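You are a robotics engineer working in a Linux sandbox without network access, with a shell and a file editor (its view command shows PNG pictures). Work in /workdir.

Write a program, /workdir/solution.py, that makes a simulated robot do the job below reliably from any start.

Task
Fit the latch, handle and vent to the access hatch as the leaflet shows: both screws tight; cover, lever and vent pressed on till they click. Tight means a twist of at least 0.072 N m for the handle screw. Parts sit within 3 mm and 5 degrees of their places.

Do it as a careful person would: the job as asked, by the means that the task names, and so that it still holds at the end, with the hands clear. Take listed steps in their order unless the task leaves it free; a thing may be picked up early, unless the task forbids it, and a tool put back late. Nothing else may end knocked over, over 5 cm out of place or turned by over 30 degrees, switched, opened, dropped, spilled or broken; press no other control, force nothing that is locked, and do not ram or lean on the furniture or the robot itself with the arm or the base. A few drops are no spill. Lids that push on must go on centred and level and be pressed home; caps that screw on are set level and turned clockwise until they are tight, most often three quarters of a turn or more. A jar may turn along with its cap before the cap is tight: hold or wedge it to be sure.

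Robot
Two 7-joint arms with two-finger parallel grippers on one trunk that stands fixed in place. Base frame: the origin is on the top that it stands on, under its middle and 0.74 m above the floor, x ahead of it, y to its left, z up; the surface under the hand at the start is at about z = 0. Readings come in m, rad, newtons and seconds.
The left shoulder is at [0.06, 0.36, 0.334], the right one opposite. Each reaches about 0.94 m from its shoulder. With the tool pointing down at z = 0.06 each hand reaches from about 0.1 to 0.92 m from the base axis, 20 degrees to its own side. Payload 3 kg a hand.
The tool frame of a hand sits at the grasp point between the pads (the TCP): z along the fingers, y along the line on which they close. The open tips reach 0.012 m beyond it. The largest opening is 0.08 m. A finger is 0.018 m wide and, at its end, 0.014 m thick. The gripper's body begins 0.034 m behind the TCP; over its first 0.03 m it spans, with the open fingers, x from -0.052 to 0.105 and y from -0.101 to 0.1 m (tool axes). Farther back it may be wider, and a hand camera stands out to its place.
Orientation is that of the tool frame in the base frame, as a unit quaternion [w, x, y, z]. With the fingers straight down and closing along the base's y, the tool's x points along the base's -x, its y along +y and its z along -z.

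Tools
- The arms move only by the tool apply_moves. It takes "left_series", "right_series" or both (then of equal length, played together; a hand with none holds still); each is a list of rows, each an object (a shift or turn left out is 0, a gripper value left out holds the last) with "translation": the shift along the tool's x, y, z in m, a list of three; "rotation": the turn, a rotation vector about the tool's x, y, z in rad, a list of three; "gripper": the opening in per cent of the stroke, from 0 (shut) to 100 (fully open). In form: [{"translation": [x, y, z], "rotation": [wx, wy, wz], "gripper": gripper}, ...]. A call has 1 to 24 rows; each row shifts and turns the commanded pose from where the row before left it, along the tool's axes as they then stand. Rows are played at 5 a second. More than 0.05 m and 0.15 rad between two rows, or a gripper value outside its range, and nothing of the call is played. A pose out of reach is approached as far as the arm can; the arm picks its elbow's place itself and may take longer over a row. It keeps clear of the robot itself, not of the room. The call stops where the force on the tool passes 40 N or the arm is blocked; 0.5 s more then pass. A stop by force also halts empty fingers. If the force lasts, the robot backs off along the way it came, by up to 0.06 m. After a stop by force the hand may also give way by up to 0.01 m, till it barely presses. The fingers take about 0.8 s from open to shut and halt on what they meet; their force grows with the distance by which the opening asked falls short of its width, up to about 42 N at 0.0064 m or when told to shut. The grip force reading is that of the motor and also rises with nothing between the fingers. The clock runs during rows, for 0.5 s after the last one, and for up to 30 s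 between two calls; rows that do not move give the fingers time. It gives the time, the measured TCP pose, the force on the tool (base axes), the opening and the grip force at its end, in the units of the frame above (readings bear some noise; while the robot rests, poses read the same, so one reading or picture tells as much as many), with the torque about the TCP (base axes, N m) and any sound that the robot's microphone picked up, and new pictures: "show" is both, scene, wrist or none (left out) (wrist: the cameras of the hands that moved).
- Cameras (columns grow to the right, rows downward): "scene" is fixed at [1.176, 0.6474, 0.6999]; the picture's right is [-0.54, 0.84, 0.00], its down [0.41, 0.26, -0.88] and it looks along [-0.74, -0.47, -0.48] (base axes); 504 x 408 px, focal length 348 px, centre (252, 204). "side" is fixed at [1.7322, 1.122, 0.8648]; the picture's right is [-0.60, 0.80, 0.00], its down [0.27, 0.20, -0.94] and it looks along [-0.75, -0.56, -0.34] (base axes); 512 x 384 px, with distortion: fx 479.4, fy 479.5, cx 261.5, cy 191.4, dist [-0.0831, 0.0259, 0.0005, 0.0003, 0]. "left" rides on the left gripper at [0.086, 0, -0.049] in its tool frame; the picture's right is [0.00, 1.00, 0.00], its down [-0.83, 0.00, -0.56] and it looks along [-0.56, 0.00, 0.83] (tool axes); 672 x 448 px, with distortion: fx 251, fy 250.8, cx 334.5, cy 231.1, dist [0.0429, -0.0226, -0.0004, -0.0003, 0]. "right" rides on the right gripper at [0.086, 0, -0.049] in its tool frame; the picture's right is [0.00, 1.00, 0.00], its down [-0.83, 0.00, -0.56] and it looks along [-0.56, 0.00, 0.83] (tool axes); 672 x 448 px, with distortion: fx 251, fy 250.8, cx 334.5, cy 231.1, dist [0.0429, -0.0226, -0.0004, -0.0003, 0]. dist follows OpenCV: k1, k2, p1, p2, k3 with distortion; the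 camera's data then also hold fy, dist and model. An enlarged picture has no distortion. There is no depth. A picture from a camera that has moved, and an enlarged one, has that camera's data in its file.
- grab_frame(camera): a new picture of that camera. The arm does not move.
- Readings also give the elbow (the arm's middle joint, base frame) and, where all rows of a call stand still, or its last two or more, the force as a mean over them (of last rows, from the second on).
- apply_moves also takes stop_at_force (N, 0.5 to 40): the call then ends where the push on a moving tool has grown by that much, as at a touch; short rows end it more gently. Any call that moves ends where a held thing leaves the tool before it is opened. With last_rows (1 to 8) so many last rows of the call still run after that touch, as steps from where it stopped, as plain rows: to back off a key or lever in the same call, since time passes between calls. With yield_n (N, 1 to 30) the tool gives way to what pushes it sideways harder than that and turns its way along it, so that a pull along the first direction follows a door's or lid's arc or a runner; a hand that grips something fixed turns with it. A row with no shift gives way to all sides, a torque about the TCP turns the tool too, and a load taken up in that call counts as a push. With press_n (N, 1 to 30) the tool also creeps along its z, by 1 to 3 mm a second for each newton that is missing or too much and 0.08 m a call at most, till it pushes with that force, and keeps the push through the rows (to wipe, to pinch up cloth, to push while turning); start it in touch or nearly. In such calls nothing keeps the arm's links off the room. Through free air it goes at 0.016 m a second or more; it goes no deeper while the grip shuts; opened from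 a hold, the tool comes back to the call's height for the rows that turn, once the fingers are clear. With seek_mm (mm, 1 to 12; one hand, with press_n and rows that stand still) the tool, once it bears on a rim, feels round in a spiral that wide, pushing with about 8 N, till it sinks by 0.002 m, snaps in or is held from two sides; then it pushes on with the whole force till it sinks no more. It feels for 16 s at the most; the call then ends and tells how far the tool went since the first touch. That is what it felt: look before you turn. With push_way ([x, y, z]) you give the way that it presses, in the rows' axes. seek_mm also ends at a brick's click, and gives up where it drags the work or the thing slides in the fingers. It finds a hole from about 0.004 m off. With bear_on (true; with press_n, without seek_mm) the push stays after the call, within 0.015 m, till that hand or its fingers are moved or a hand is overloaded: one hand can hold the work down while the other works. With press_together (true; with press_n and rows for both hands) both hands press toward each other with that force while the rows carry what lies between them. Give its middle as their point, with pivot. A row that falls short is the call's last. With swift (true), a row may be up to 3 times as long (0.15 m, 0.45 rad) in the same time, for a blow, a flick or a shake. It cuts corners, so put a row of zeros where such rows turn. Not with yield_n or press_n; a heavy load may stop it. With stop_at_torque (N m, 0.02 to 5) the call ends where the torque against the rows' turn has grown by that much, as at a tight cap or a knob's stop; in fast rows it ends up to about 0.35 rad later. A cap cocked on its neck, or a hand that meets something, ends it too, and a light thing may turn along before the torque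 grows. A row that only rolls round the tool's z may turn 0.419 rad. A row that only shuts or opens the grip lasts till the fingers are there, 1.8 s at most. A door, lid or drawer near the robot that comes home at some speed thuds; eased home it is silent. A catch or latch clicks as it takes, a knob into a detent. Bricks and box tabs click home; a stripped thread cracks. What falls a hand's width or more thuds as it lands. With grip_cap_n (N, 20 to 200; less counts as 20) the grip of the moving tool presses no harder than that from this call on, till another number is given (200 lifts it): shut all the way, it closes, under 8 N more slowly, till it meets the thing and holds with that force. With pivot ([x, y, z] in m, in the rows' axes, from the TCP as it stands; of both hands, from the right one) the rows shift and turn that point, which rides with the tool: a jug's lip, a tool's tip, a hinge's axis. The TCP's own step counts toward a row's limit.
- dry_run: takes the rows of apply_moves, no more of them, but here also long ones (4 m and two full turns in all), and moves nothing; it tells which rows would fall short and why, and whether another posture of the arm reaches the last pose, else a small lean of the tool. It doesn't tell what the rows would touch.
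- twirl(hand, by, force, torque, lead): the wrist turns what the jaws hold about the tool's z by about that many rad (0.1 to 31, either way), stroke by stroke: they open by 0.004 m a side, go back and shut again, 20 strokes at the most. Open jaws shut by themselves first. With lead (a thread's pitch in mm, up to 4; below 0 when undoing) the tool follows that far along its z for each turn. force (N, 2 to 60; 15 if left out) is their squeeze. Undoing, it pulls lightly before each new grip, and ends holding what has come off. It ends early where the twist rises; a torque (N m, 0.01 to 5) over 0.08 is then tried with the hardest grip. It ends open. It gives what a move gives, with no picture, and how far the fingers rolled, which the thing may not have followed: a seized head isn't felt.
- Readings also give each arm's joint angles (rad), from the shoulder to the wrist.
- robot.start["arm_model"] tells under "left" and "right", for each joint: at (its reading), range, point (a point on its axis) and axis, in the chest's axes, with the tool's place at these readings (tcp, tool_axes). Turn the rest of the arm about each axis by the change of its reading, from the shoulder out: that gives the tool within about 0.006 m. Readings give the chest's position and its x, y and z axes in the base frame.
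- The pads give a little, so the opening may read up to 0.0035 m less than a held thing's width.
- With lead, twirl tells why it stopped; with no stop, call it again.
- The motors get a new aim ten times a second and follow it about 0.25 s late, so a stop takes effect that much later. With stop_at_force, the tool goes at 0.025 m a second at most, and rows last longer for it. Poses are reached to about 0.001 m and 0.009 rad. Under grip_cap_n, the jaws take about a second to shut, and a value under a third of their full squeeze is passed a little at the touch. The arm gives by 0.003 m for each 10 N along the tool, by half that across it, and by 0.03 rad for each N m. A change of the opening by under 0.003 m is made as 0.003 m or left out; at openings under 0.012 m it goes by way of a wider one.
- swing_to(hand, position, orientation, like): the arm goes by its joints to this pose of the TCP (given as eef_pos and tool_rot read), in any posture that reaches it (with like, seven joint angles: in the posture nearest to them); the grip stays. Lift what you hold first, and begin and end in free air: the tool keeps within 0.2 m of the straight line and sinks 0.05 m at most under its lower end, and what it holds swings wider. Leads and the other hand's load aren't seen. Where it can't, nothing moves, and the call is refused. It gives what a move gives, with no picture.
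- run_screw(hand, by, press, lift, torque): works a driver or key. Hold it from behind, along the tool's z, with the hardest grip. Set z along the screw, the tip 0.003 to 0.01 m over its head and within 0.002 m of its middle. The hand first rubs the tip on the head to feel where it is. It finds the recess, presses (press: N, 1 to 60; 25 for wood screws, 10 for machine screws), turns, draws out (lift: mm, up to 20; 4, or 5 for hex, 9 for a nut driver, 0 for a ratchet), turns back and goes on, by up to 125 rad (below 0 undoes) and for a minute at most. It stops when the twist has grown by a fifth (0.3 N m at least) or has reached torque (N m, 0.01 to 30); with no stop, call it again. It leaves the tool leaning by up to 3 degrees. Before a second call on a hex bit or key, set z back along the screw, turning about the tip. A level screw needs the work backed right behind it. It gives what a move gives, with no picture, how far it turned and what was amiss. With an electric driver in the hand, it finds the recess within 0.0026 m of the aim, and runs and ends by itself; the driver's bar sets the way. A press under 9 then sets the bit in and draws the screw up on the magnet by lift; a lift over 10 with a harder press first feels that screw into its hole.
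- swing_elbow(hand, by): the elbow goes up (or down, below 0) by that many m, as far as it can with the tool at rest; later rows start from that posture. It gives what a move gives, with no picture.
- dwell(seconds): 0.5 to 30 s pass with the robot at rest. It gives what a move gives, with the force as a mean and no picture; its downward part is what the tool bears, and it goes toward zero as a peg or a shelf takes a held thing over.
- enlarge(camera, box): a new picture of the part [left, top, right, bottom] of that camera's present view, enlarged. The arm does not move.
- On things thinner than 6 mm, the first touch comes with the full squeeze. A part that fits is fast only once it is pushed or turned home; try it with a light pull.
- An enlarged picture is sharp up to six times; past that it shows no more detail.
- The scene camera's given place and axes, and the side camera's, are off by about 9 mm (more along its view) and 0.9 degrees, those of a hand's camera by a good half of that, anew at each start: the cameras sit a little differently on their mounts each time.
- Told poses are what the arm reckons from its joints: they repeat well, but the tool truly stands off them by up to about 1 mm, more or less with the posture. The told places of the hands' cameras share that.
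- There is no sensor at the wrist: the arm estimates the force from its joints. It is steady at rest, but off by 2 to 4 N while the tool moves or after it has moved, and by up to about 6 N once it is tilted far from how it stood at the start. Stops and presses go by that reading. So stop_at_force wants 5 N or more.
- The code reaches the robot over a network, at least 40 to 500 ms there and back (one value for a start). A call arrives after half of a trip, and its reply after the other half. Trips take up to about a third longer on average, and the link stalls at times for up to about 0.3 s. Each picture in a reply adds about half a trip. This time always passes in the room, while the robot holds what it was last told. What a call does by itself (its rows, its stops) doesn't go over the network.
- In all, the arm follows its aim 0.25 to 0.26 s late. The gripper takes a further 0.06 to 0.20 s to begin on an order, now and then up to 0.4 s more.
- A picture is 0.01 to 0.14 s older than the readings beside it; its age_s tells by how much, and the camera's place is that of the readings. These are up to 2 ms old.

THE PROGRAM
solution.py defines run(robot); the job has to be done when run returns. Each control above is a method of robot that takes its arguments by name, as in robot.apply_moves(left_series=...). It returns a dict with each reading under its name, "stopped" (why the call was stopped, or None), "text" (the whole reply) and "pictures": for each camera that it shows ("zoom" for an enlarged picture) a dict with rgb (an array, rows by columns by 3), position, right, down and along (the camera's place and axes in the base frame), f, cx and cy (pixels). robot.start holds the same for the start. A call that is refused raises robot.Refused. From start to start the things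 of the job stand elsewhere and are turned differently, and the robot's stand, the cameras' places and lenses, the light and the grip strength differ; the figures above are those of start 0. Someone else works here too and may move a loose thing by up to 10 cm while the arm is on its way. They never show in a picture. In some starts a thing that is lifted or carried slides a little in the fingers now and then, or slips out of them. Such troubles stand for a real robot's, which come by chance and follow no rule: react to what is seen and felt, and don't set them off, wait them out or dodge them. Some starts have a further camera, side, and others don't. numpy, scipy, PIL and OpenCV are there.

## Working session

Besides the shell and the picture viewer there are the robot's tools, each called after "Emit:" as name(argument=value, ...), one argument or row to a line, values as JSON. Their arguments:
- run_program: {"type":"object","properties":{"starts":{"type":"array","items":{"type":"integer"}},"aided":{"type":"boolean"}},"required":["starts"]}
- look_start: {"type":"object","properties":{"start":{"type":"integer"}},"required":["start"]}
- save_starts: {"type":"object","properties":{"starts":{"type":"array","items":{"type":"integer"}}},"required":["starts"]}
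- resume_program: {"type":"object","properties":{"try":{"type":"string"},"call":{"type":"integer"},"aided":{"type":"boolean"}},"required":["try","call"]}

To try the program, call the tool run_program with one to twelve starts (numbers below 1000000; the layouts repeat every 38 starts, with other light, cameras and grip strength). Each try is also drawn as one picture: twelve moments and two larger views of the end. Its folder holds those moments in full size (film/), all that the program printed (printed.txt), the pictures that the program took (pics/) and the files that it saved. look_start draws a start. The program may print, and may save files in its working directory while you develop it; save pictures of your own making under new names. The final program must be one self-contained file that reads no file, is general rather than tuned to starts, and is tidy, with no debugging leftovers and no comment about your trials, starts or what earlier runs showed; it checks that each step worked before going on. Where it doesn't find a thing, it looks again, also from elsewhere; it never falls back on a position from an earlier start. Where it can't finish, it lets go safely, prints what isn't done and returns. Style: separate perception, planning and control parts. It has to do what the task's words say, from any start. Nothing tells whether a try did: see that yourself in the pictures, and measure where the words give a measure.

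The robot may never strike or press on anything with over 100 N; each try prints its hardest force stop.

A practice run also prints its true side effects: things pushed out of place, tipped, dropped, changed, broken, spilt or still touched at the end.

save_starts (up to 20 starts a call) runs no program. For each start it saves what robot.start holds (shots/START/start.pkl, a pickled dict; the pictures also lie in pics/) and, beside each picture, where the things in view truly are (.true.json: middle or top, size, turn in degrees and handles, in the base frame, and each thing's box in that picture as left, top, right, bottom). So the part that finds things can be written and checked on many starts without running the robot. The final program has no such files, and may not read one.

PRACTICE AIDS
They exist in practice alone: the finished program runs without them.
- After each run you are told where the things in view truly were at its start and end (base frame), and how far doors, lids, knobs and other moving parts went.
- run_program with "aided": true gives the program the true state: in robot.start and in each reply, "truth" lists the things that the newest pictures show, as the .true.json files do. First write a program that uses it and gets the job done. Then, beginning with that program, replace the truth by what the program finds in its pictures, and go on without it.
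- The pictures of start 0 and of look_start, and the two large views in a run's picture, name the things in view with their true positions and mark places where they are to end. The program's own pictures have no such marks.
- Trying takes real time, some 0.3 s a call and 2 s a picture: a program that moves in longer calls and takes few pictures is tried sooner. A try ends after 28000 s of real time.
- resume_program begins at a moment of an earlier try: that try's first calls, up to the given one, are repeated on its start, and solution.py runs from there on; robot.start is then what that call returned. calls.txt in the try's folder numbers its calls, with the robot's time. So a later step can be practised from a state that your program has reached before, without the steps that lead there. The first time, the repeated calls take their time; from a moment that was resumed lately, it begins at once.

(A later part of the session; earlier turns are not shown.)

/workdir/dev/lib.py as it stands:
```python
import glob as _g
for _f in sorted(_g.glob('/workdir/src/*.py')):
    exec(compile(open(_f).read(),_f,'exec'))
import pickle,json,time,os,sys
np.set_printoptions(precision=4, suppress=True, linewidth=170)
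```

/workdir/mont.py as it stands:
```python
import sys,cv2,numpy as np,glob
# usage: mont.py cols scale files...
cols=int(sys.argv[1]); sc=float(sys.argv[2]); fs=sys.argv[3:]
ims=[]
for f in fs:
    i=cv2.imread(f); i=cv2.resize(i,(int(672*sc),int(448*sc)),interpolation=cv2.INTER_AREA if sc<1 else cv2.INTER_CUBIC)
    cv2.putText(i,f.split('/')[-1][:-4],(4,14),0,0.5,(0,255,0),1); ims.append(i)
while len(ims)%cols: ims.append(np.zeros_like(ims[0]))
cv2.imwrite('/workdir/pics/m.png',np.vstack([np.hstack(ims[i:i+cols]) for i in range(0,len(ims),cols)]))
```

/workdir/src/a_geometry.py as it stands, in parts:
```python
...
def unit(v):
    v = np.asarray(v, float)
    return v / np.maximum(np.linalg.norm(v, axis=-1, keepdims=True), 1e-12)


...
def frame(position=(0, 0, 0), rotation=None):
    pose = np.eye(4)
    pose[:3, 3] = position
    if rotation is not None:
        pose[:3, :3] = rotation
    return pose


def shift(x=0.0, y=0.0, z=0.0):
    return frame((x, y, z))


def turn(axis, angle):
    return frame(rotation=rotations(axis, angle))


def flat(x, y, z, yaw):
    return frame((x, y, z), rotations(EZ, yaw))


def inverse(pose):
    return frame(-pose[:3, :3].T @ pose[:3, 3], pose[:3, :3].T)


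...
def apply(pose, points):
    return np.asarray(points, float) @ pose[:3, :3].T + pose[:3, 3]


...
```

```bash
cd /workdir; R=$(ls -d runs/*|tail -1); M=$R/my; cut -c1-900 $R/printed.txt; python3 mont.py 3 0.9 $M/hand?.png $M/fing?.png $M/own?.png
```

```text
swing left err [0.  0.  0.2] [ 0.11 -0.34  0.23] dq [-0.0082 -0.0033  0.0076  0.0024  0.0014 -0.0051  0.0017] maxstep 0.34 sim 1.4 real 1.0 None
t: 1.4
left_eef_pos: [0.5, 0.25, 0.5002]
left_tool_rot: [0.003, -0.002, 1.0, 0.001]
left_wrist_force: [1.4, 0.3, -1.2]
left_ft_torque: [-0.08, 0.23, 0.02]
left_finger_gap: 0.08
left_grasp_force: 0.0
left_joint angles: [-0.098, -0.349, 0.283, 1.993, 0.094, 1.48, 0.164]
left_elbow: [0.029, 0.3339, 0.6579]
right_eef_pos: [0.4556, -0.5009, 0.3057]
right_tool_rot: [0.0, -0.001, 1.0, 0.0]
right_wrist_force: [1.3, -0.6, -0.1]
right_ft_torque: [0.04, 0.06, 0.04]
right_finger_gap: 0.08
right_grasp_force: 0.1
right_joint angles: [-0.307, -0.356, -0.033, 2.52, -0.014, 0.977, -0.333]
right_elbow: [0.028, -0.3528, 0.659]
chest position: [0.0, -0.0001, 0.3338]
chest axes: [[1.0, -0.0001, 0.0], [0.0001, 1.0, 0.0], [0.0, 0.0, 1.0]]
head pan, tilt: [0.147, 0.956]
swing right err [ 0.      0.4854 -0.4805] [-0.08 -0.25 -0.04] dq [ 0.0212 -0.001  -0.0164  0.0029 -0.0066 -0.0072  0.0007] maxstep 1.12 sim 2.3 real 1.5 None
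swing left err [ 0.  -0.1  0.3] [ 0.   -0.23  0.23] dq [-0.0082 -0.0033  0.0076  0.0024  0.0034 -0.0031  0.0017] maxstep 0.01 sim 0.8 real 0.5 None
swing left err [0.  0.4 0.2] [-0.32  0.16  0.16] dq [-0.0173  0.0004  0.011  -0.0003  0.0096  0.0015 -0.0023] maxstep 1.50 sim 3.1 real 1.6 None
swing left err [-0.4  0.1  0.2] [-0.08 -0.08  0.  ] dq [ 0.0456  0.0061 -0.0346  0.0029 -0.0153 -0.0047  0.0137] maxstep 3.00 sim 5.1 real 2.9 None
grip 20 gap 0.016 force 0.1 F [0.9, 0.6, 0.7] 
grip 100 gap 0.08 force 0.1 F [0.8, 0.7, 0.7] 
[0.4996 0.2501 0.5001] [0.0, 0.707, -0.707, 0.001] 17.2 0.3989114761352539
[0.4996 0.2501 0.5001] [0.0, 0.707, -0.707, 0.001] 17.9 0.37557005882263184
[0.4996 0.2501 0.5001] [0.0, 0.707, -0.707, 0.001] 18.7 0.5008714199066162
t: 18.7
left_eef_pos: [0.4996, 0.2501, 0.5001]
left_tool_rot: [0.0, 0.707, -0.707, 0.001]
left_wrist_force: [0.8, 0.6, 0.8]
left_mean force: [0.81, 0.61, 0.78]
left_ft_torque: [0.03, 0.05, -0.04]
left_finger_gap: 0.08
left_grasp_force: 0.0
left_joint angles: [-0.298, -0.375, 0.442, 1.991, 0.157, 1.491, 1.674]
left_elbow: [0.0259, 0.3132, 0.6549]
right_eef_pos: [0.5002, -0.0113, 0.5725]
right_tool_rot: [0.333, -0.624, 0.625, 0.331]
right_wrist_force: [2.5, -0.6, 0.7]
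right_mean force: [2.33, -0.56, 0.56]
right_ft_torque: [0.05, -0.01, 0.3]
right_finger_gap: 0.08
right_grasp_force: 0.1
right_joint angles: [0.405, -0.258, 0.04, 1.991, 0.997, 1.112, -1.457]
right_elbow: [0.058, -0.3571, 0.6611]
left joints allow a turn about the tool's z of: [5.585, -1.222]
chest position: [0.0, 0.0, 0.3338]
chest axes: [[1.0, 0.0, 0.0], [0.0, 1.0, 0.0], [0.0, 0.0, 1.0]]
head pan, tilt: [0.147, 0.956]
[0.4996 0.2501 0.5001] [0.0, 0.707, -0.707, 0.001] 19.5 0.39342451095581055
[0.4998 0.2492 0.4999] [0.0, 0.707, -0.707, 0.001] 20.3 0.39380574226379395
[0.4997 0.2492 0.4999] [0.0, 0.707, -0.707, 0.001] 21.1 0.4193587303161621
[0.4997 0.2492 0.4999] [0.0, 0.707, -0.707, 0.001] 21.9 0.4171147346496582
[0.5    0.2494 0.4801] [0.0, 0.707, -0.707, 0.001] 22.7 0.42096662521362305
[0.4996 0.249  0.5   ] [0.0, 0.707, -0.707, 0.001] 23.5 0.4267902374267578
[0.4999 0.2493 0.4802] [0.0, 0.707, -0.707, 0.001] 24.3 0.5574691295623779
[0.4994 0.2488 0.5003] [0.0, 0.707, -0.707, 0.001] 25.1 0.44994139671325684
[0.4995 0.2487 0.5001] [0.0, 0.707, -0.707, 0.001] 26.6 0.7566862106323242
{'stopped': None, 'text': 't: 26.6\nleft_eef_pos: [0.4995, 0.2487, 0.5001]\nleft_tool_rot: [0.0, 0.707, -0.707, 0.001]\nleft_wrist_force: [0.5, 0.1, -0.9]\nleft_mean force: [0.49, 0.17, -0.9]\nleft_ft_torque: [-0.09, 0.11, -0.17]\nleft_finger_gap: 0.08\nleft_grasp_force: 0.1\nleft_joint angles: [-0.325, -0.379, 0.464, 1.99, 0.168, 1.492, 1.669]\nleft_elbow: [0.0258, 0.31, 0.6551]\nright_eef_pos: [0.5002, -0.0113, 0.5725]\nright_tool_rot: [0.333, -0.624, 0.625, 0.331]\nright_wrist_force: [2.3, -0.4, 0.5]\nright_mean force: [2.28, -0.48, 0.58]\nright_ft_torque: [0.05, -0.02, 0.3]\nright_finger_gap: 0.08\nright_grasp_force: 0.0\nright_joint angles: [0.405, -0.258, 0.04, 1.991, 0.997, 1.112, -1.457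]\nright_elbow: [0.058, -0.3571, 0.6611]\nchest position: [0.0, 0.0, 0.3338]\nchest axes: [[1.0, 0.0, 0.0], [0.0, 1.0, 0.0], [0.0, 0.0, 1.0]]\nhead pan, tilt: [0.147, 0.956]', 't': 26.6, 'left_eef_
{'stopped': None, 'text': 'left hand would fall short: row 1 (row 1: joint 2, 7 at its end (1 is at the shoulder); short by 0.361 m and 0.0 rad; another posture of the arm reaches the last pose)', 'left hand would fall short': 'row 1 (row 1: joint 2, 7 at its end (1 is at the shoulder); short by 0.361 m and 0.0 rad; another posture of the arm reaches the last pose)', 'pictures': {}}
swing left err [ 0.2  0.3 -0.4] [-0.08 -0.08 -0.08] dq [ 0.0179  0.003  -0.0128  0.0022 -0.0046 -0.0052  0.0037] maxstep 0.10 sim 1.0 real 0.5 None
swing left err [-0.4  0.  -0.6] [-0.08 -0.08  0.  ] dq [ 0.0006 -0.0024 -0.0006  0.0043  0.0002 -0.0044 -0.0023] maxstep 0.13 sim 1.0 real 0.6 None
swing left err [ 0.4  0.1 -0.6] [ 0.    0.11 -0.11] dq [-0.1106  0.002   0.1108 -0.002  -0.0021  0.0006 -0.0013] maxstep 1.68 sim 3.1 real 1.9 None
swing left err [-0.3  0.4  0. ] [0.11 0.11 0.  ] dq [ 0.1468 -0.0243 -0.1539 -0.0004  0.0285  0.0003 -0.0223] maxstep 1.54 sim 3.3 real 1.7 None
swing left err [ 0.2  0.5 -0.2] [-0.11  0.15  0.02] dq [ 0.0357 -0.0226 -0.042   0.001   0.0421 -0.0138 -0.0263] maxstep 0.77 sim 2.1 real 1.3 None
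swing left err [-0.2  0.4 -0.3] [-0.11  0.   -0.11] dq [ 0.0961 -0.0137 -0.1008  0.001   0.0202 -0.0026 -0.0173] maxstep 0.72 sim 2.0 real 1.1 None
```

View /workdir/pics/m.png

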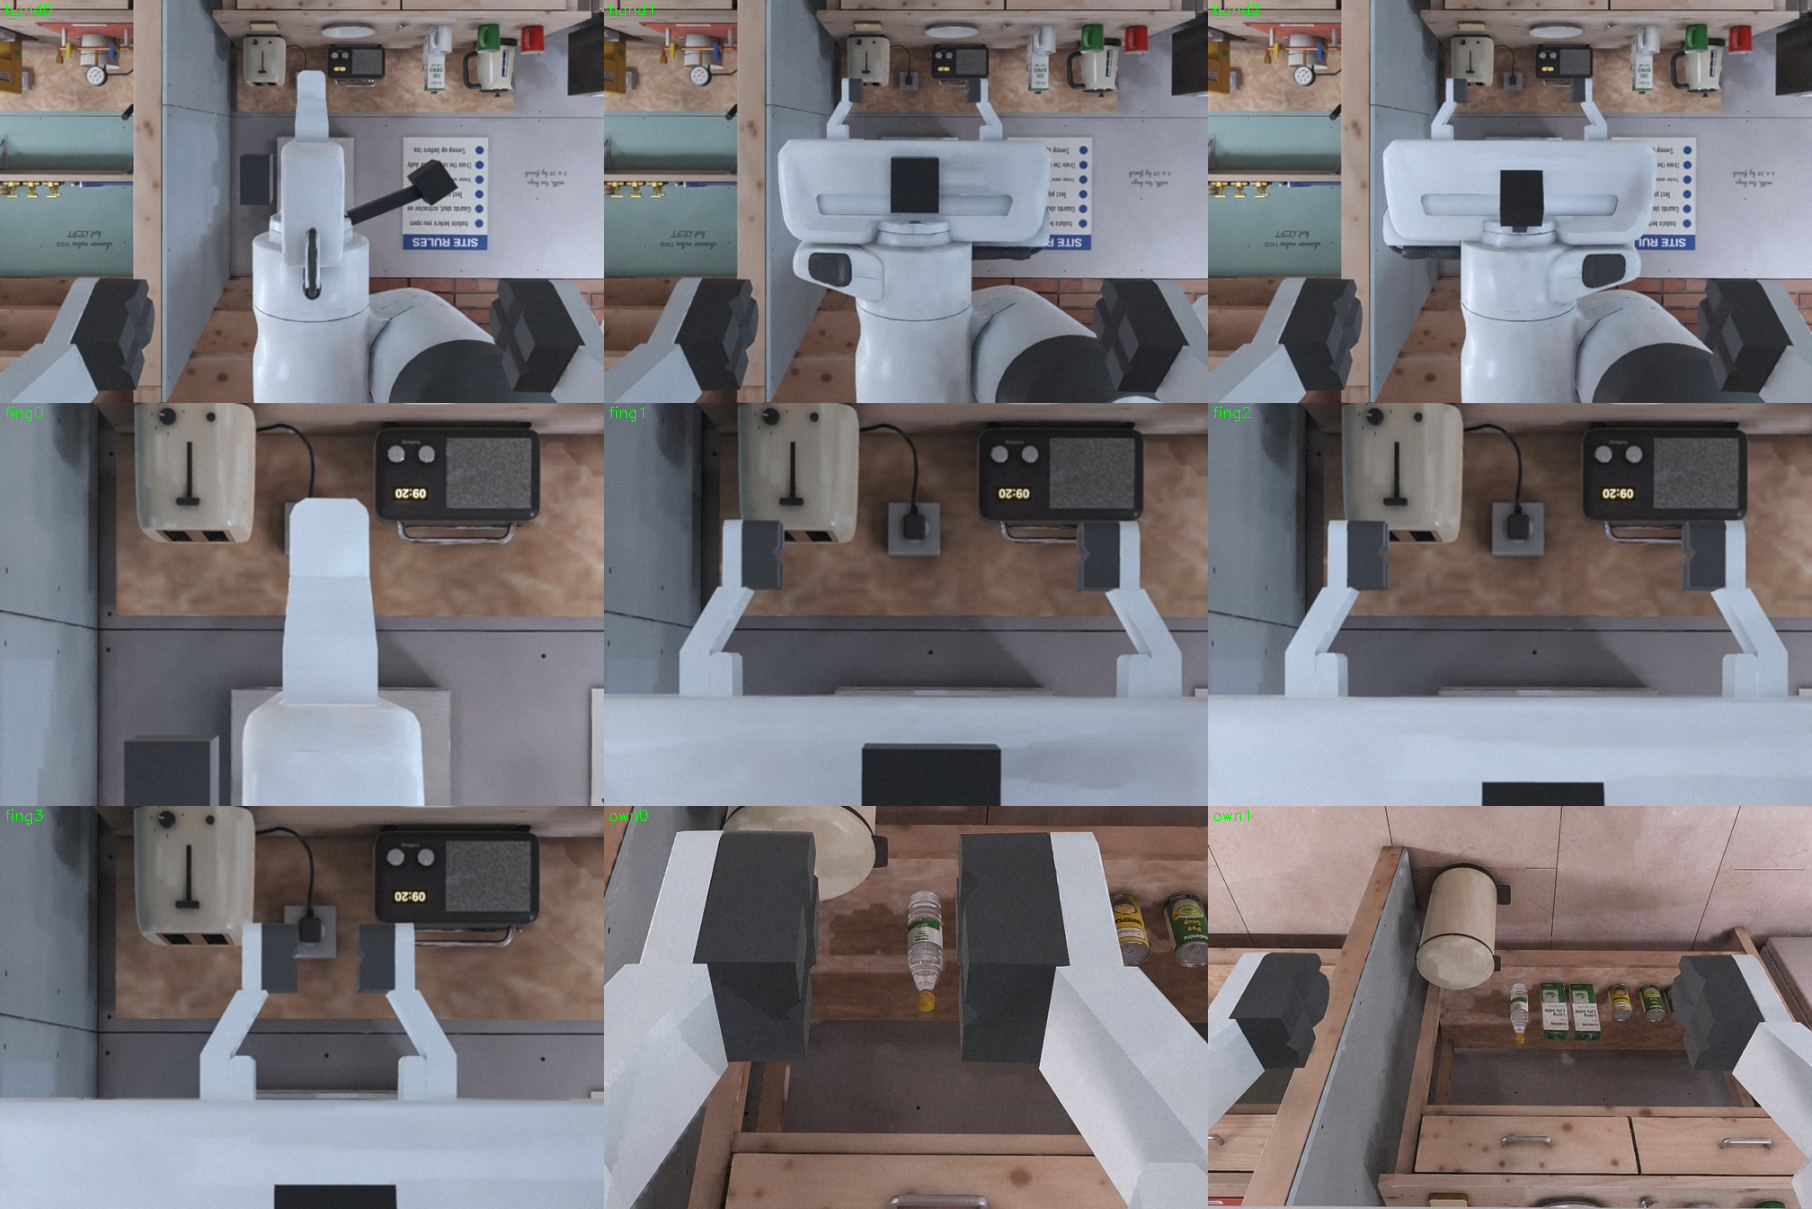

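```bash
cd /workdir
cat > dev/rect.py <<'E'
from lib import *
def load(f): return pickle.load(open(f,'rb'))
def proj(p,X):
    x=(X-p['position'])@np.array([p['right'],p['down'],p['along']]).T
    u=x[...,0]/x[...,2]; v=x[...,1]/x[...,2]
    return p['cx']+p['f']*u,p['cy']+p['f']*v
def rect(p,T,w,h,res,grid=0.01,gain=1.6):
    xs=np.arange(-w/2,w/2,res); ys=np.arange(h/2,-h/2,-res)
    X=apply(T,np.stack(list(np.meshgrid(xs,ys))+[np.zeros((len(ys),len(xs)))],-1))
    u,v=proj(p,X); im=cv2.remap(p['rgb'][...,::-1],u.astype('f4'),v.astype('f4'),cv2.INTER_CUBIC)
    im=np.clip(im*gain,0,255).astype('u1')
    for g in np.arange(-30,30)*grid:
        x=int(round((g+w/2)/res)); y=int(round((h/2-g)/res))
        if 0<=x<len(xs): im[::6,x]=(0,255,0); cv2.putText(im,f'{g*1000:.0f}',(x,10),0,.35,(0,255,255))
        if 0<=y<len(ys): im[y,::6]=(0,255,0); cv2.putText(im,f'{g*1000:.0f}',(0,y),0,.35,(0,255,255))
    return im
def back(p,uv,T):
    d=np.array([p['right'],p['down'],p['along']]).T@np.array([(uv[0]-p['cx'])/p['f'],(uv[1]-p['cy'])/p['f'],1])
    Ti=inverse(T); o=apply(Ti,p['position']); d=Ti[:3,:3]@d
    return ((o-d*o[2]/d[2])[:2]*1000).round(1)
def tri(obs):
    A=np.zeros((3,3)); b=np.zeros(3)
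    for p,uv in obs:
        d=unit(np.array([p['right'],p['down'],p['along']]).T@np.array([(uv[0]-p['cx'])/p['f'],(uv[1]-p['cy'])/p['f'],1]))
        M=np.eye(3)-np.outer(d,d); A+=M; b+=M@p['position']
    return np.linalg.solve(A,b)
E
cat > dev/t1.py <<'E'
from rect import *
M='/workdir/runs/005_start12/my/'
L=lambda n: load(M+n+'.pkl')
# mount
ms=[]
import glob
for f in glob.glob(M+'*.pkl'):
    p=load(f); C=frame(p['position'],np.array([p['right'],p['down'],p['along']]).T); ms.append(inverse(frame(*p['tcp']))@C)
print(np.mean(ms,0).round(5),np.std(ms,0).round(5))
s=1/0.9
def P(x,y): return ((x%604)*s,(y%403)*s)
H=flat(0.517,0.104,0.057,-3*DEG)
p=L('hatch_1'); print('corners',[back(p,P(*c),H) for c in [(46,88),(573,109),(459,304),(131,297)]])
print('recess',[back(p,P(*c),H) for c in [(138,140),(243,144),(245,209),(154,206)]],'vent',[back(p,P(*c),H) for c in [(362,246),(432,246),(399,226),(395,266)]])
print('hinges',[back(p,P(*c),H) for c in [(153,304),(240,306),(352,308),(435,310)]])
p=L('recess_0'); print('recess',[back(p,P(*c),H) for c in [(1356,113),(1636,26),(1721,292),(1461,361)]])
H2=H@shift(z=-0.003); print('holes',[back(p,P(*c),H2) for c in [(1508,103),(1578,289),(1492,103),(1524,103),(1477,198),(1612,198)]])
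p=L('mortise_0'); S=H@shift(y=0.0995,z=-0.057)@turn(EX,90*DEG)
print('side',[back(p,P(*c),S) for c in [(1506,527),(1622,531),(1627,625),(1506,621),(1226,483),(1560,493),(1560,683),(1250,447),(1395,450)]])
p=L('latch_0'); T=flat(0.525,0.288,0.019,40*DEG)
print('latch',[back(p,P(*c),T) for c in [(443,21),(503,91),(227,325),(168,254),(103,195),(110,190),(272,398),(278,393),(407,82),(437,118),(402,146),(373,111),(364,113),(446,113),(133,303),(168,349),(160,276)]])
p=L('plate_2'); T=flat(0.737,0.135,0.010,3*DEG)
print('plate',[back(p,P(*c),T) for c in [(1349,506),(1676,496),(1664,712),(1383,720),(1513,531),(1492,531),(1534,531),(1521,692),(1477,616),(1558,616)]])
p=L('cover_0'); T=flat(0.661,0.26,0.015,-94*DEG)
print('cover',[back(p,P(*c),T) for c in [(168,428),(478,450),(457,759),(148,738),(272,594),(354,594)]])
p=L('vent_0'); T=flat(0.792,0.282,0.021,0)
print('vent',[back(p,P(c,1016),T)[1] for c in [141,177,197,213,233,249,269,285,301,330,346,362,382,398,418,433,453,488]])
p=L('cassette_0'); T=flat(0.81,0.22,0.010,0)
print('cass',[back(p,P(c,196),T) for c in [237,265,271,352,358,386]])
p=L('screw_0'); T=flat(0.449,0.242,0.0035,136*DEG)
print('screw',[back(p,P(*c),T) for c in [(238,980),(250,984),(270,989),(386,1031),(262,955),(246,1007),(330,1000),(322,1028)]])
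a,b,c=L('lever_0'),L('lever_1'),L('lever_2')
print('lever top',tri([(a,P(147,258)),(b,P(806,326)),(c,P(1514,368))]))
for n,o in dict(h1=[(235,325),(1006,317),(1752,257)],h2=[(341,325),(1095,267),(1769,141)],h0=[(127,325),(929,361),(1737,358)],blk=[(377,293),(1154,274)],blk1=[(87,293),(873,353)],blk2=[(377,255),(1122,222)],
   rest=[(459,197),(1010,112)],standc=[(116,121),(763,217)],tip=[(522,236),(1074,124),(1541,14)]).items():
    print(n,tri([(p,P(*u)) for p,u in zip((a,b,c),o)]))
T=flat(0,0,0.022,0); p=L('spindle_0'); print('blk',[back(p,P(*c),T) for c in [(137,589),(513,409),(559,516),(191,617),(236,617),(335,554),(359,554)]])
a,b=L('driver_0'),L('driver_2')
print('drv hole',tri([(a,P(906,957)),(b,P(1507,944))]),'corner',tri([(a,P(990,919)),(b,P(1520,800))]),tri([(a,P(823,920)),(b,P(1292,971))]),tri([(a,P(979,989)),(b,P(1735,914))]))
E
cd dev; python3 t1.py
```

```text
[[ 0.0019 -0.8274 -0.5617  0.0861]
 [ 1.      0.0016  0.0009 -0.0001]
 [ 0.0001 -0.5617  0.8274 -0.0491]
 [ 0.      0.      0.      1.    ]] [[0.002  0.0006 0.0009 0.0003]
 [0.     0.0019 0.0018 0.0003]
 [0.0017 0.0009 0.0006 0.0003]
 [0.     0.     0.     0.    ]]
corners [array([-123.6,  104.8]), array([124.6, 105.1]), array([123.7, -81.5]), array([-123.6,  -83. ])]
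recess [array([-87.7,  74.7]), array([-34.4,  74.6]), array([-35.2,  22.9]), array([-88.5,  23. ])] vent [array([ 39.2, -10.6]), array([84.5, -8.4]), array([59. , 11.3]), array([ 65. , -32.6])]
hinges [array([-109. ,  -92.7]), array([-43.1, -92.6]), array([ 42.9, -91.5]), array([107.7, -91.6])]
recess [array([-91.4,  18.3]), array([-91.2,  72.1]), array([-37.8,  71.6]), array([-37.9,  18.2])]
holes [array([-84.1,  45. ]), array([-44.9,  45. ]), array([-85. ,  42.2]), array([-83.2,  47.8]), array([-68.4,  32.8]), array([-60.9,  57.3])]
side [array([-71.3,  20.3]), array([-49.4,  20.3]), array([-49.2,  40.8]), array([-71.2,  40.8]), array([-124.5,   12.5]), array([-61.,  12.]), array([-61.6,  53. ]), array([-120.8,    3.8]), array([-93. ,   3.2])]
latch [array([-10.8,  48. ]), array([ 9. , 48.3]), array([  9.6, -29.1]), array([-10.1, -29. ]), array([-28.7, -31.6]), array([-28.6, -29.8]), array([ 27.8, -31.7]), array([ 27.8, -30. ]), array([-5.7, 33.8]), array([ 4.4, 33.8]), array([ 4.2, 24.2]), array([-5.5, 24.2]), array([-6.5, 22.5]), array([ 4.8, 35.9]), array([ -6.8, -41.5]), array([  5.5, -42.1]), array([ -7.6, -33.4])]
plate [array([-28.5, -24.4]), array([-28. ,  28.1]), array([24.1, 27.7]), array([ 23.8, -25. ]), array([-21.9,   1.7]), array([-22.1,  -1.7]), array([-21.7,   5.2]), array([17.2,  1.3]), array([-2.7, -5.5]), array([-2. ,  8.6])]
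cover [array([ 28.1, -32.3]), array([-31.7, -32.1]), array([-31.7,  27.5]), array([27.9, 27.4]), array([ 6. , -1.8]), array([-9.8, -2.9])]
vent [np.float64(-26.4), np.float64(-20.6), np.float64(-17.4), np.float64(-14.8), np.float64(-11.6), np.float64(-9.0), np.float64(-5.7), np.float64(-3.1), np.float64(-0.5), np.float64(4.3), np.float64(6.9), np.float64(9.6), np.float64(12.9), np.float64(15.5), np.float64(18.8), np.float64(21.3), np.float64(24.7), np.float64(30.5)]
cass [array([  2.2, -10.1]), array([ 0.1, -6.1]), array([-0.4, -5.3]), array([-6.5,  6.4]), array([-7. ,  7.3]), array([-9.1, 11.4])]
screw [array([-3.9, 12.2]), array([-2.9, 10.2]), array([-1.1,  7. ]), array([  7.7, -12.9]), array([ 2.2, 12.2]), array([-6.3,  7.9]), array([ 4.8, -2. ]), array([ 0.3, -4.4])]
lever top [0.2828 0.2918 0.0547]
h1 [0.3025 0.2084 0.0165]
h2 [0.3457 0.2081 0.0163]
h0 [0.2589 0.2081 0.0161]
blk [0.3609 0.1994 0.0085]
blk1 [0.2465 0.2293 0.0166]
blk2 [ 0.3606  0.2113 -0.0069]
rest [0.3789 0.2998 0.0355]
standc [0.2683 0.3063 0.0053]
tip [0.3943 0.2881 0.0435]
blk [array([250.4, 234.6]), array([360.9, 234.1]), array([360.1, 195.8]), array([257.7, 217.8]), array([268.6, 211. ]), array([302.6, 216.4]), array([308.2, 212.9])]
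drv hole [0.2924 0.0896 0.0663] corner [0.3372 0.1638 0.1607] [0.2395 0.1254 0.0664] [0.3464 0.0544 0.0667]
```

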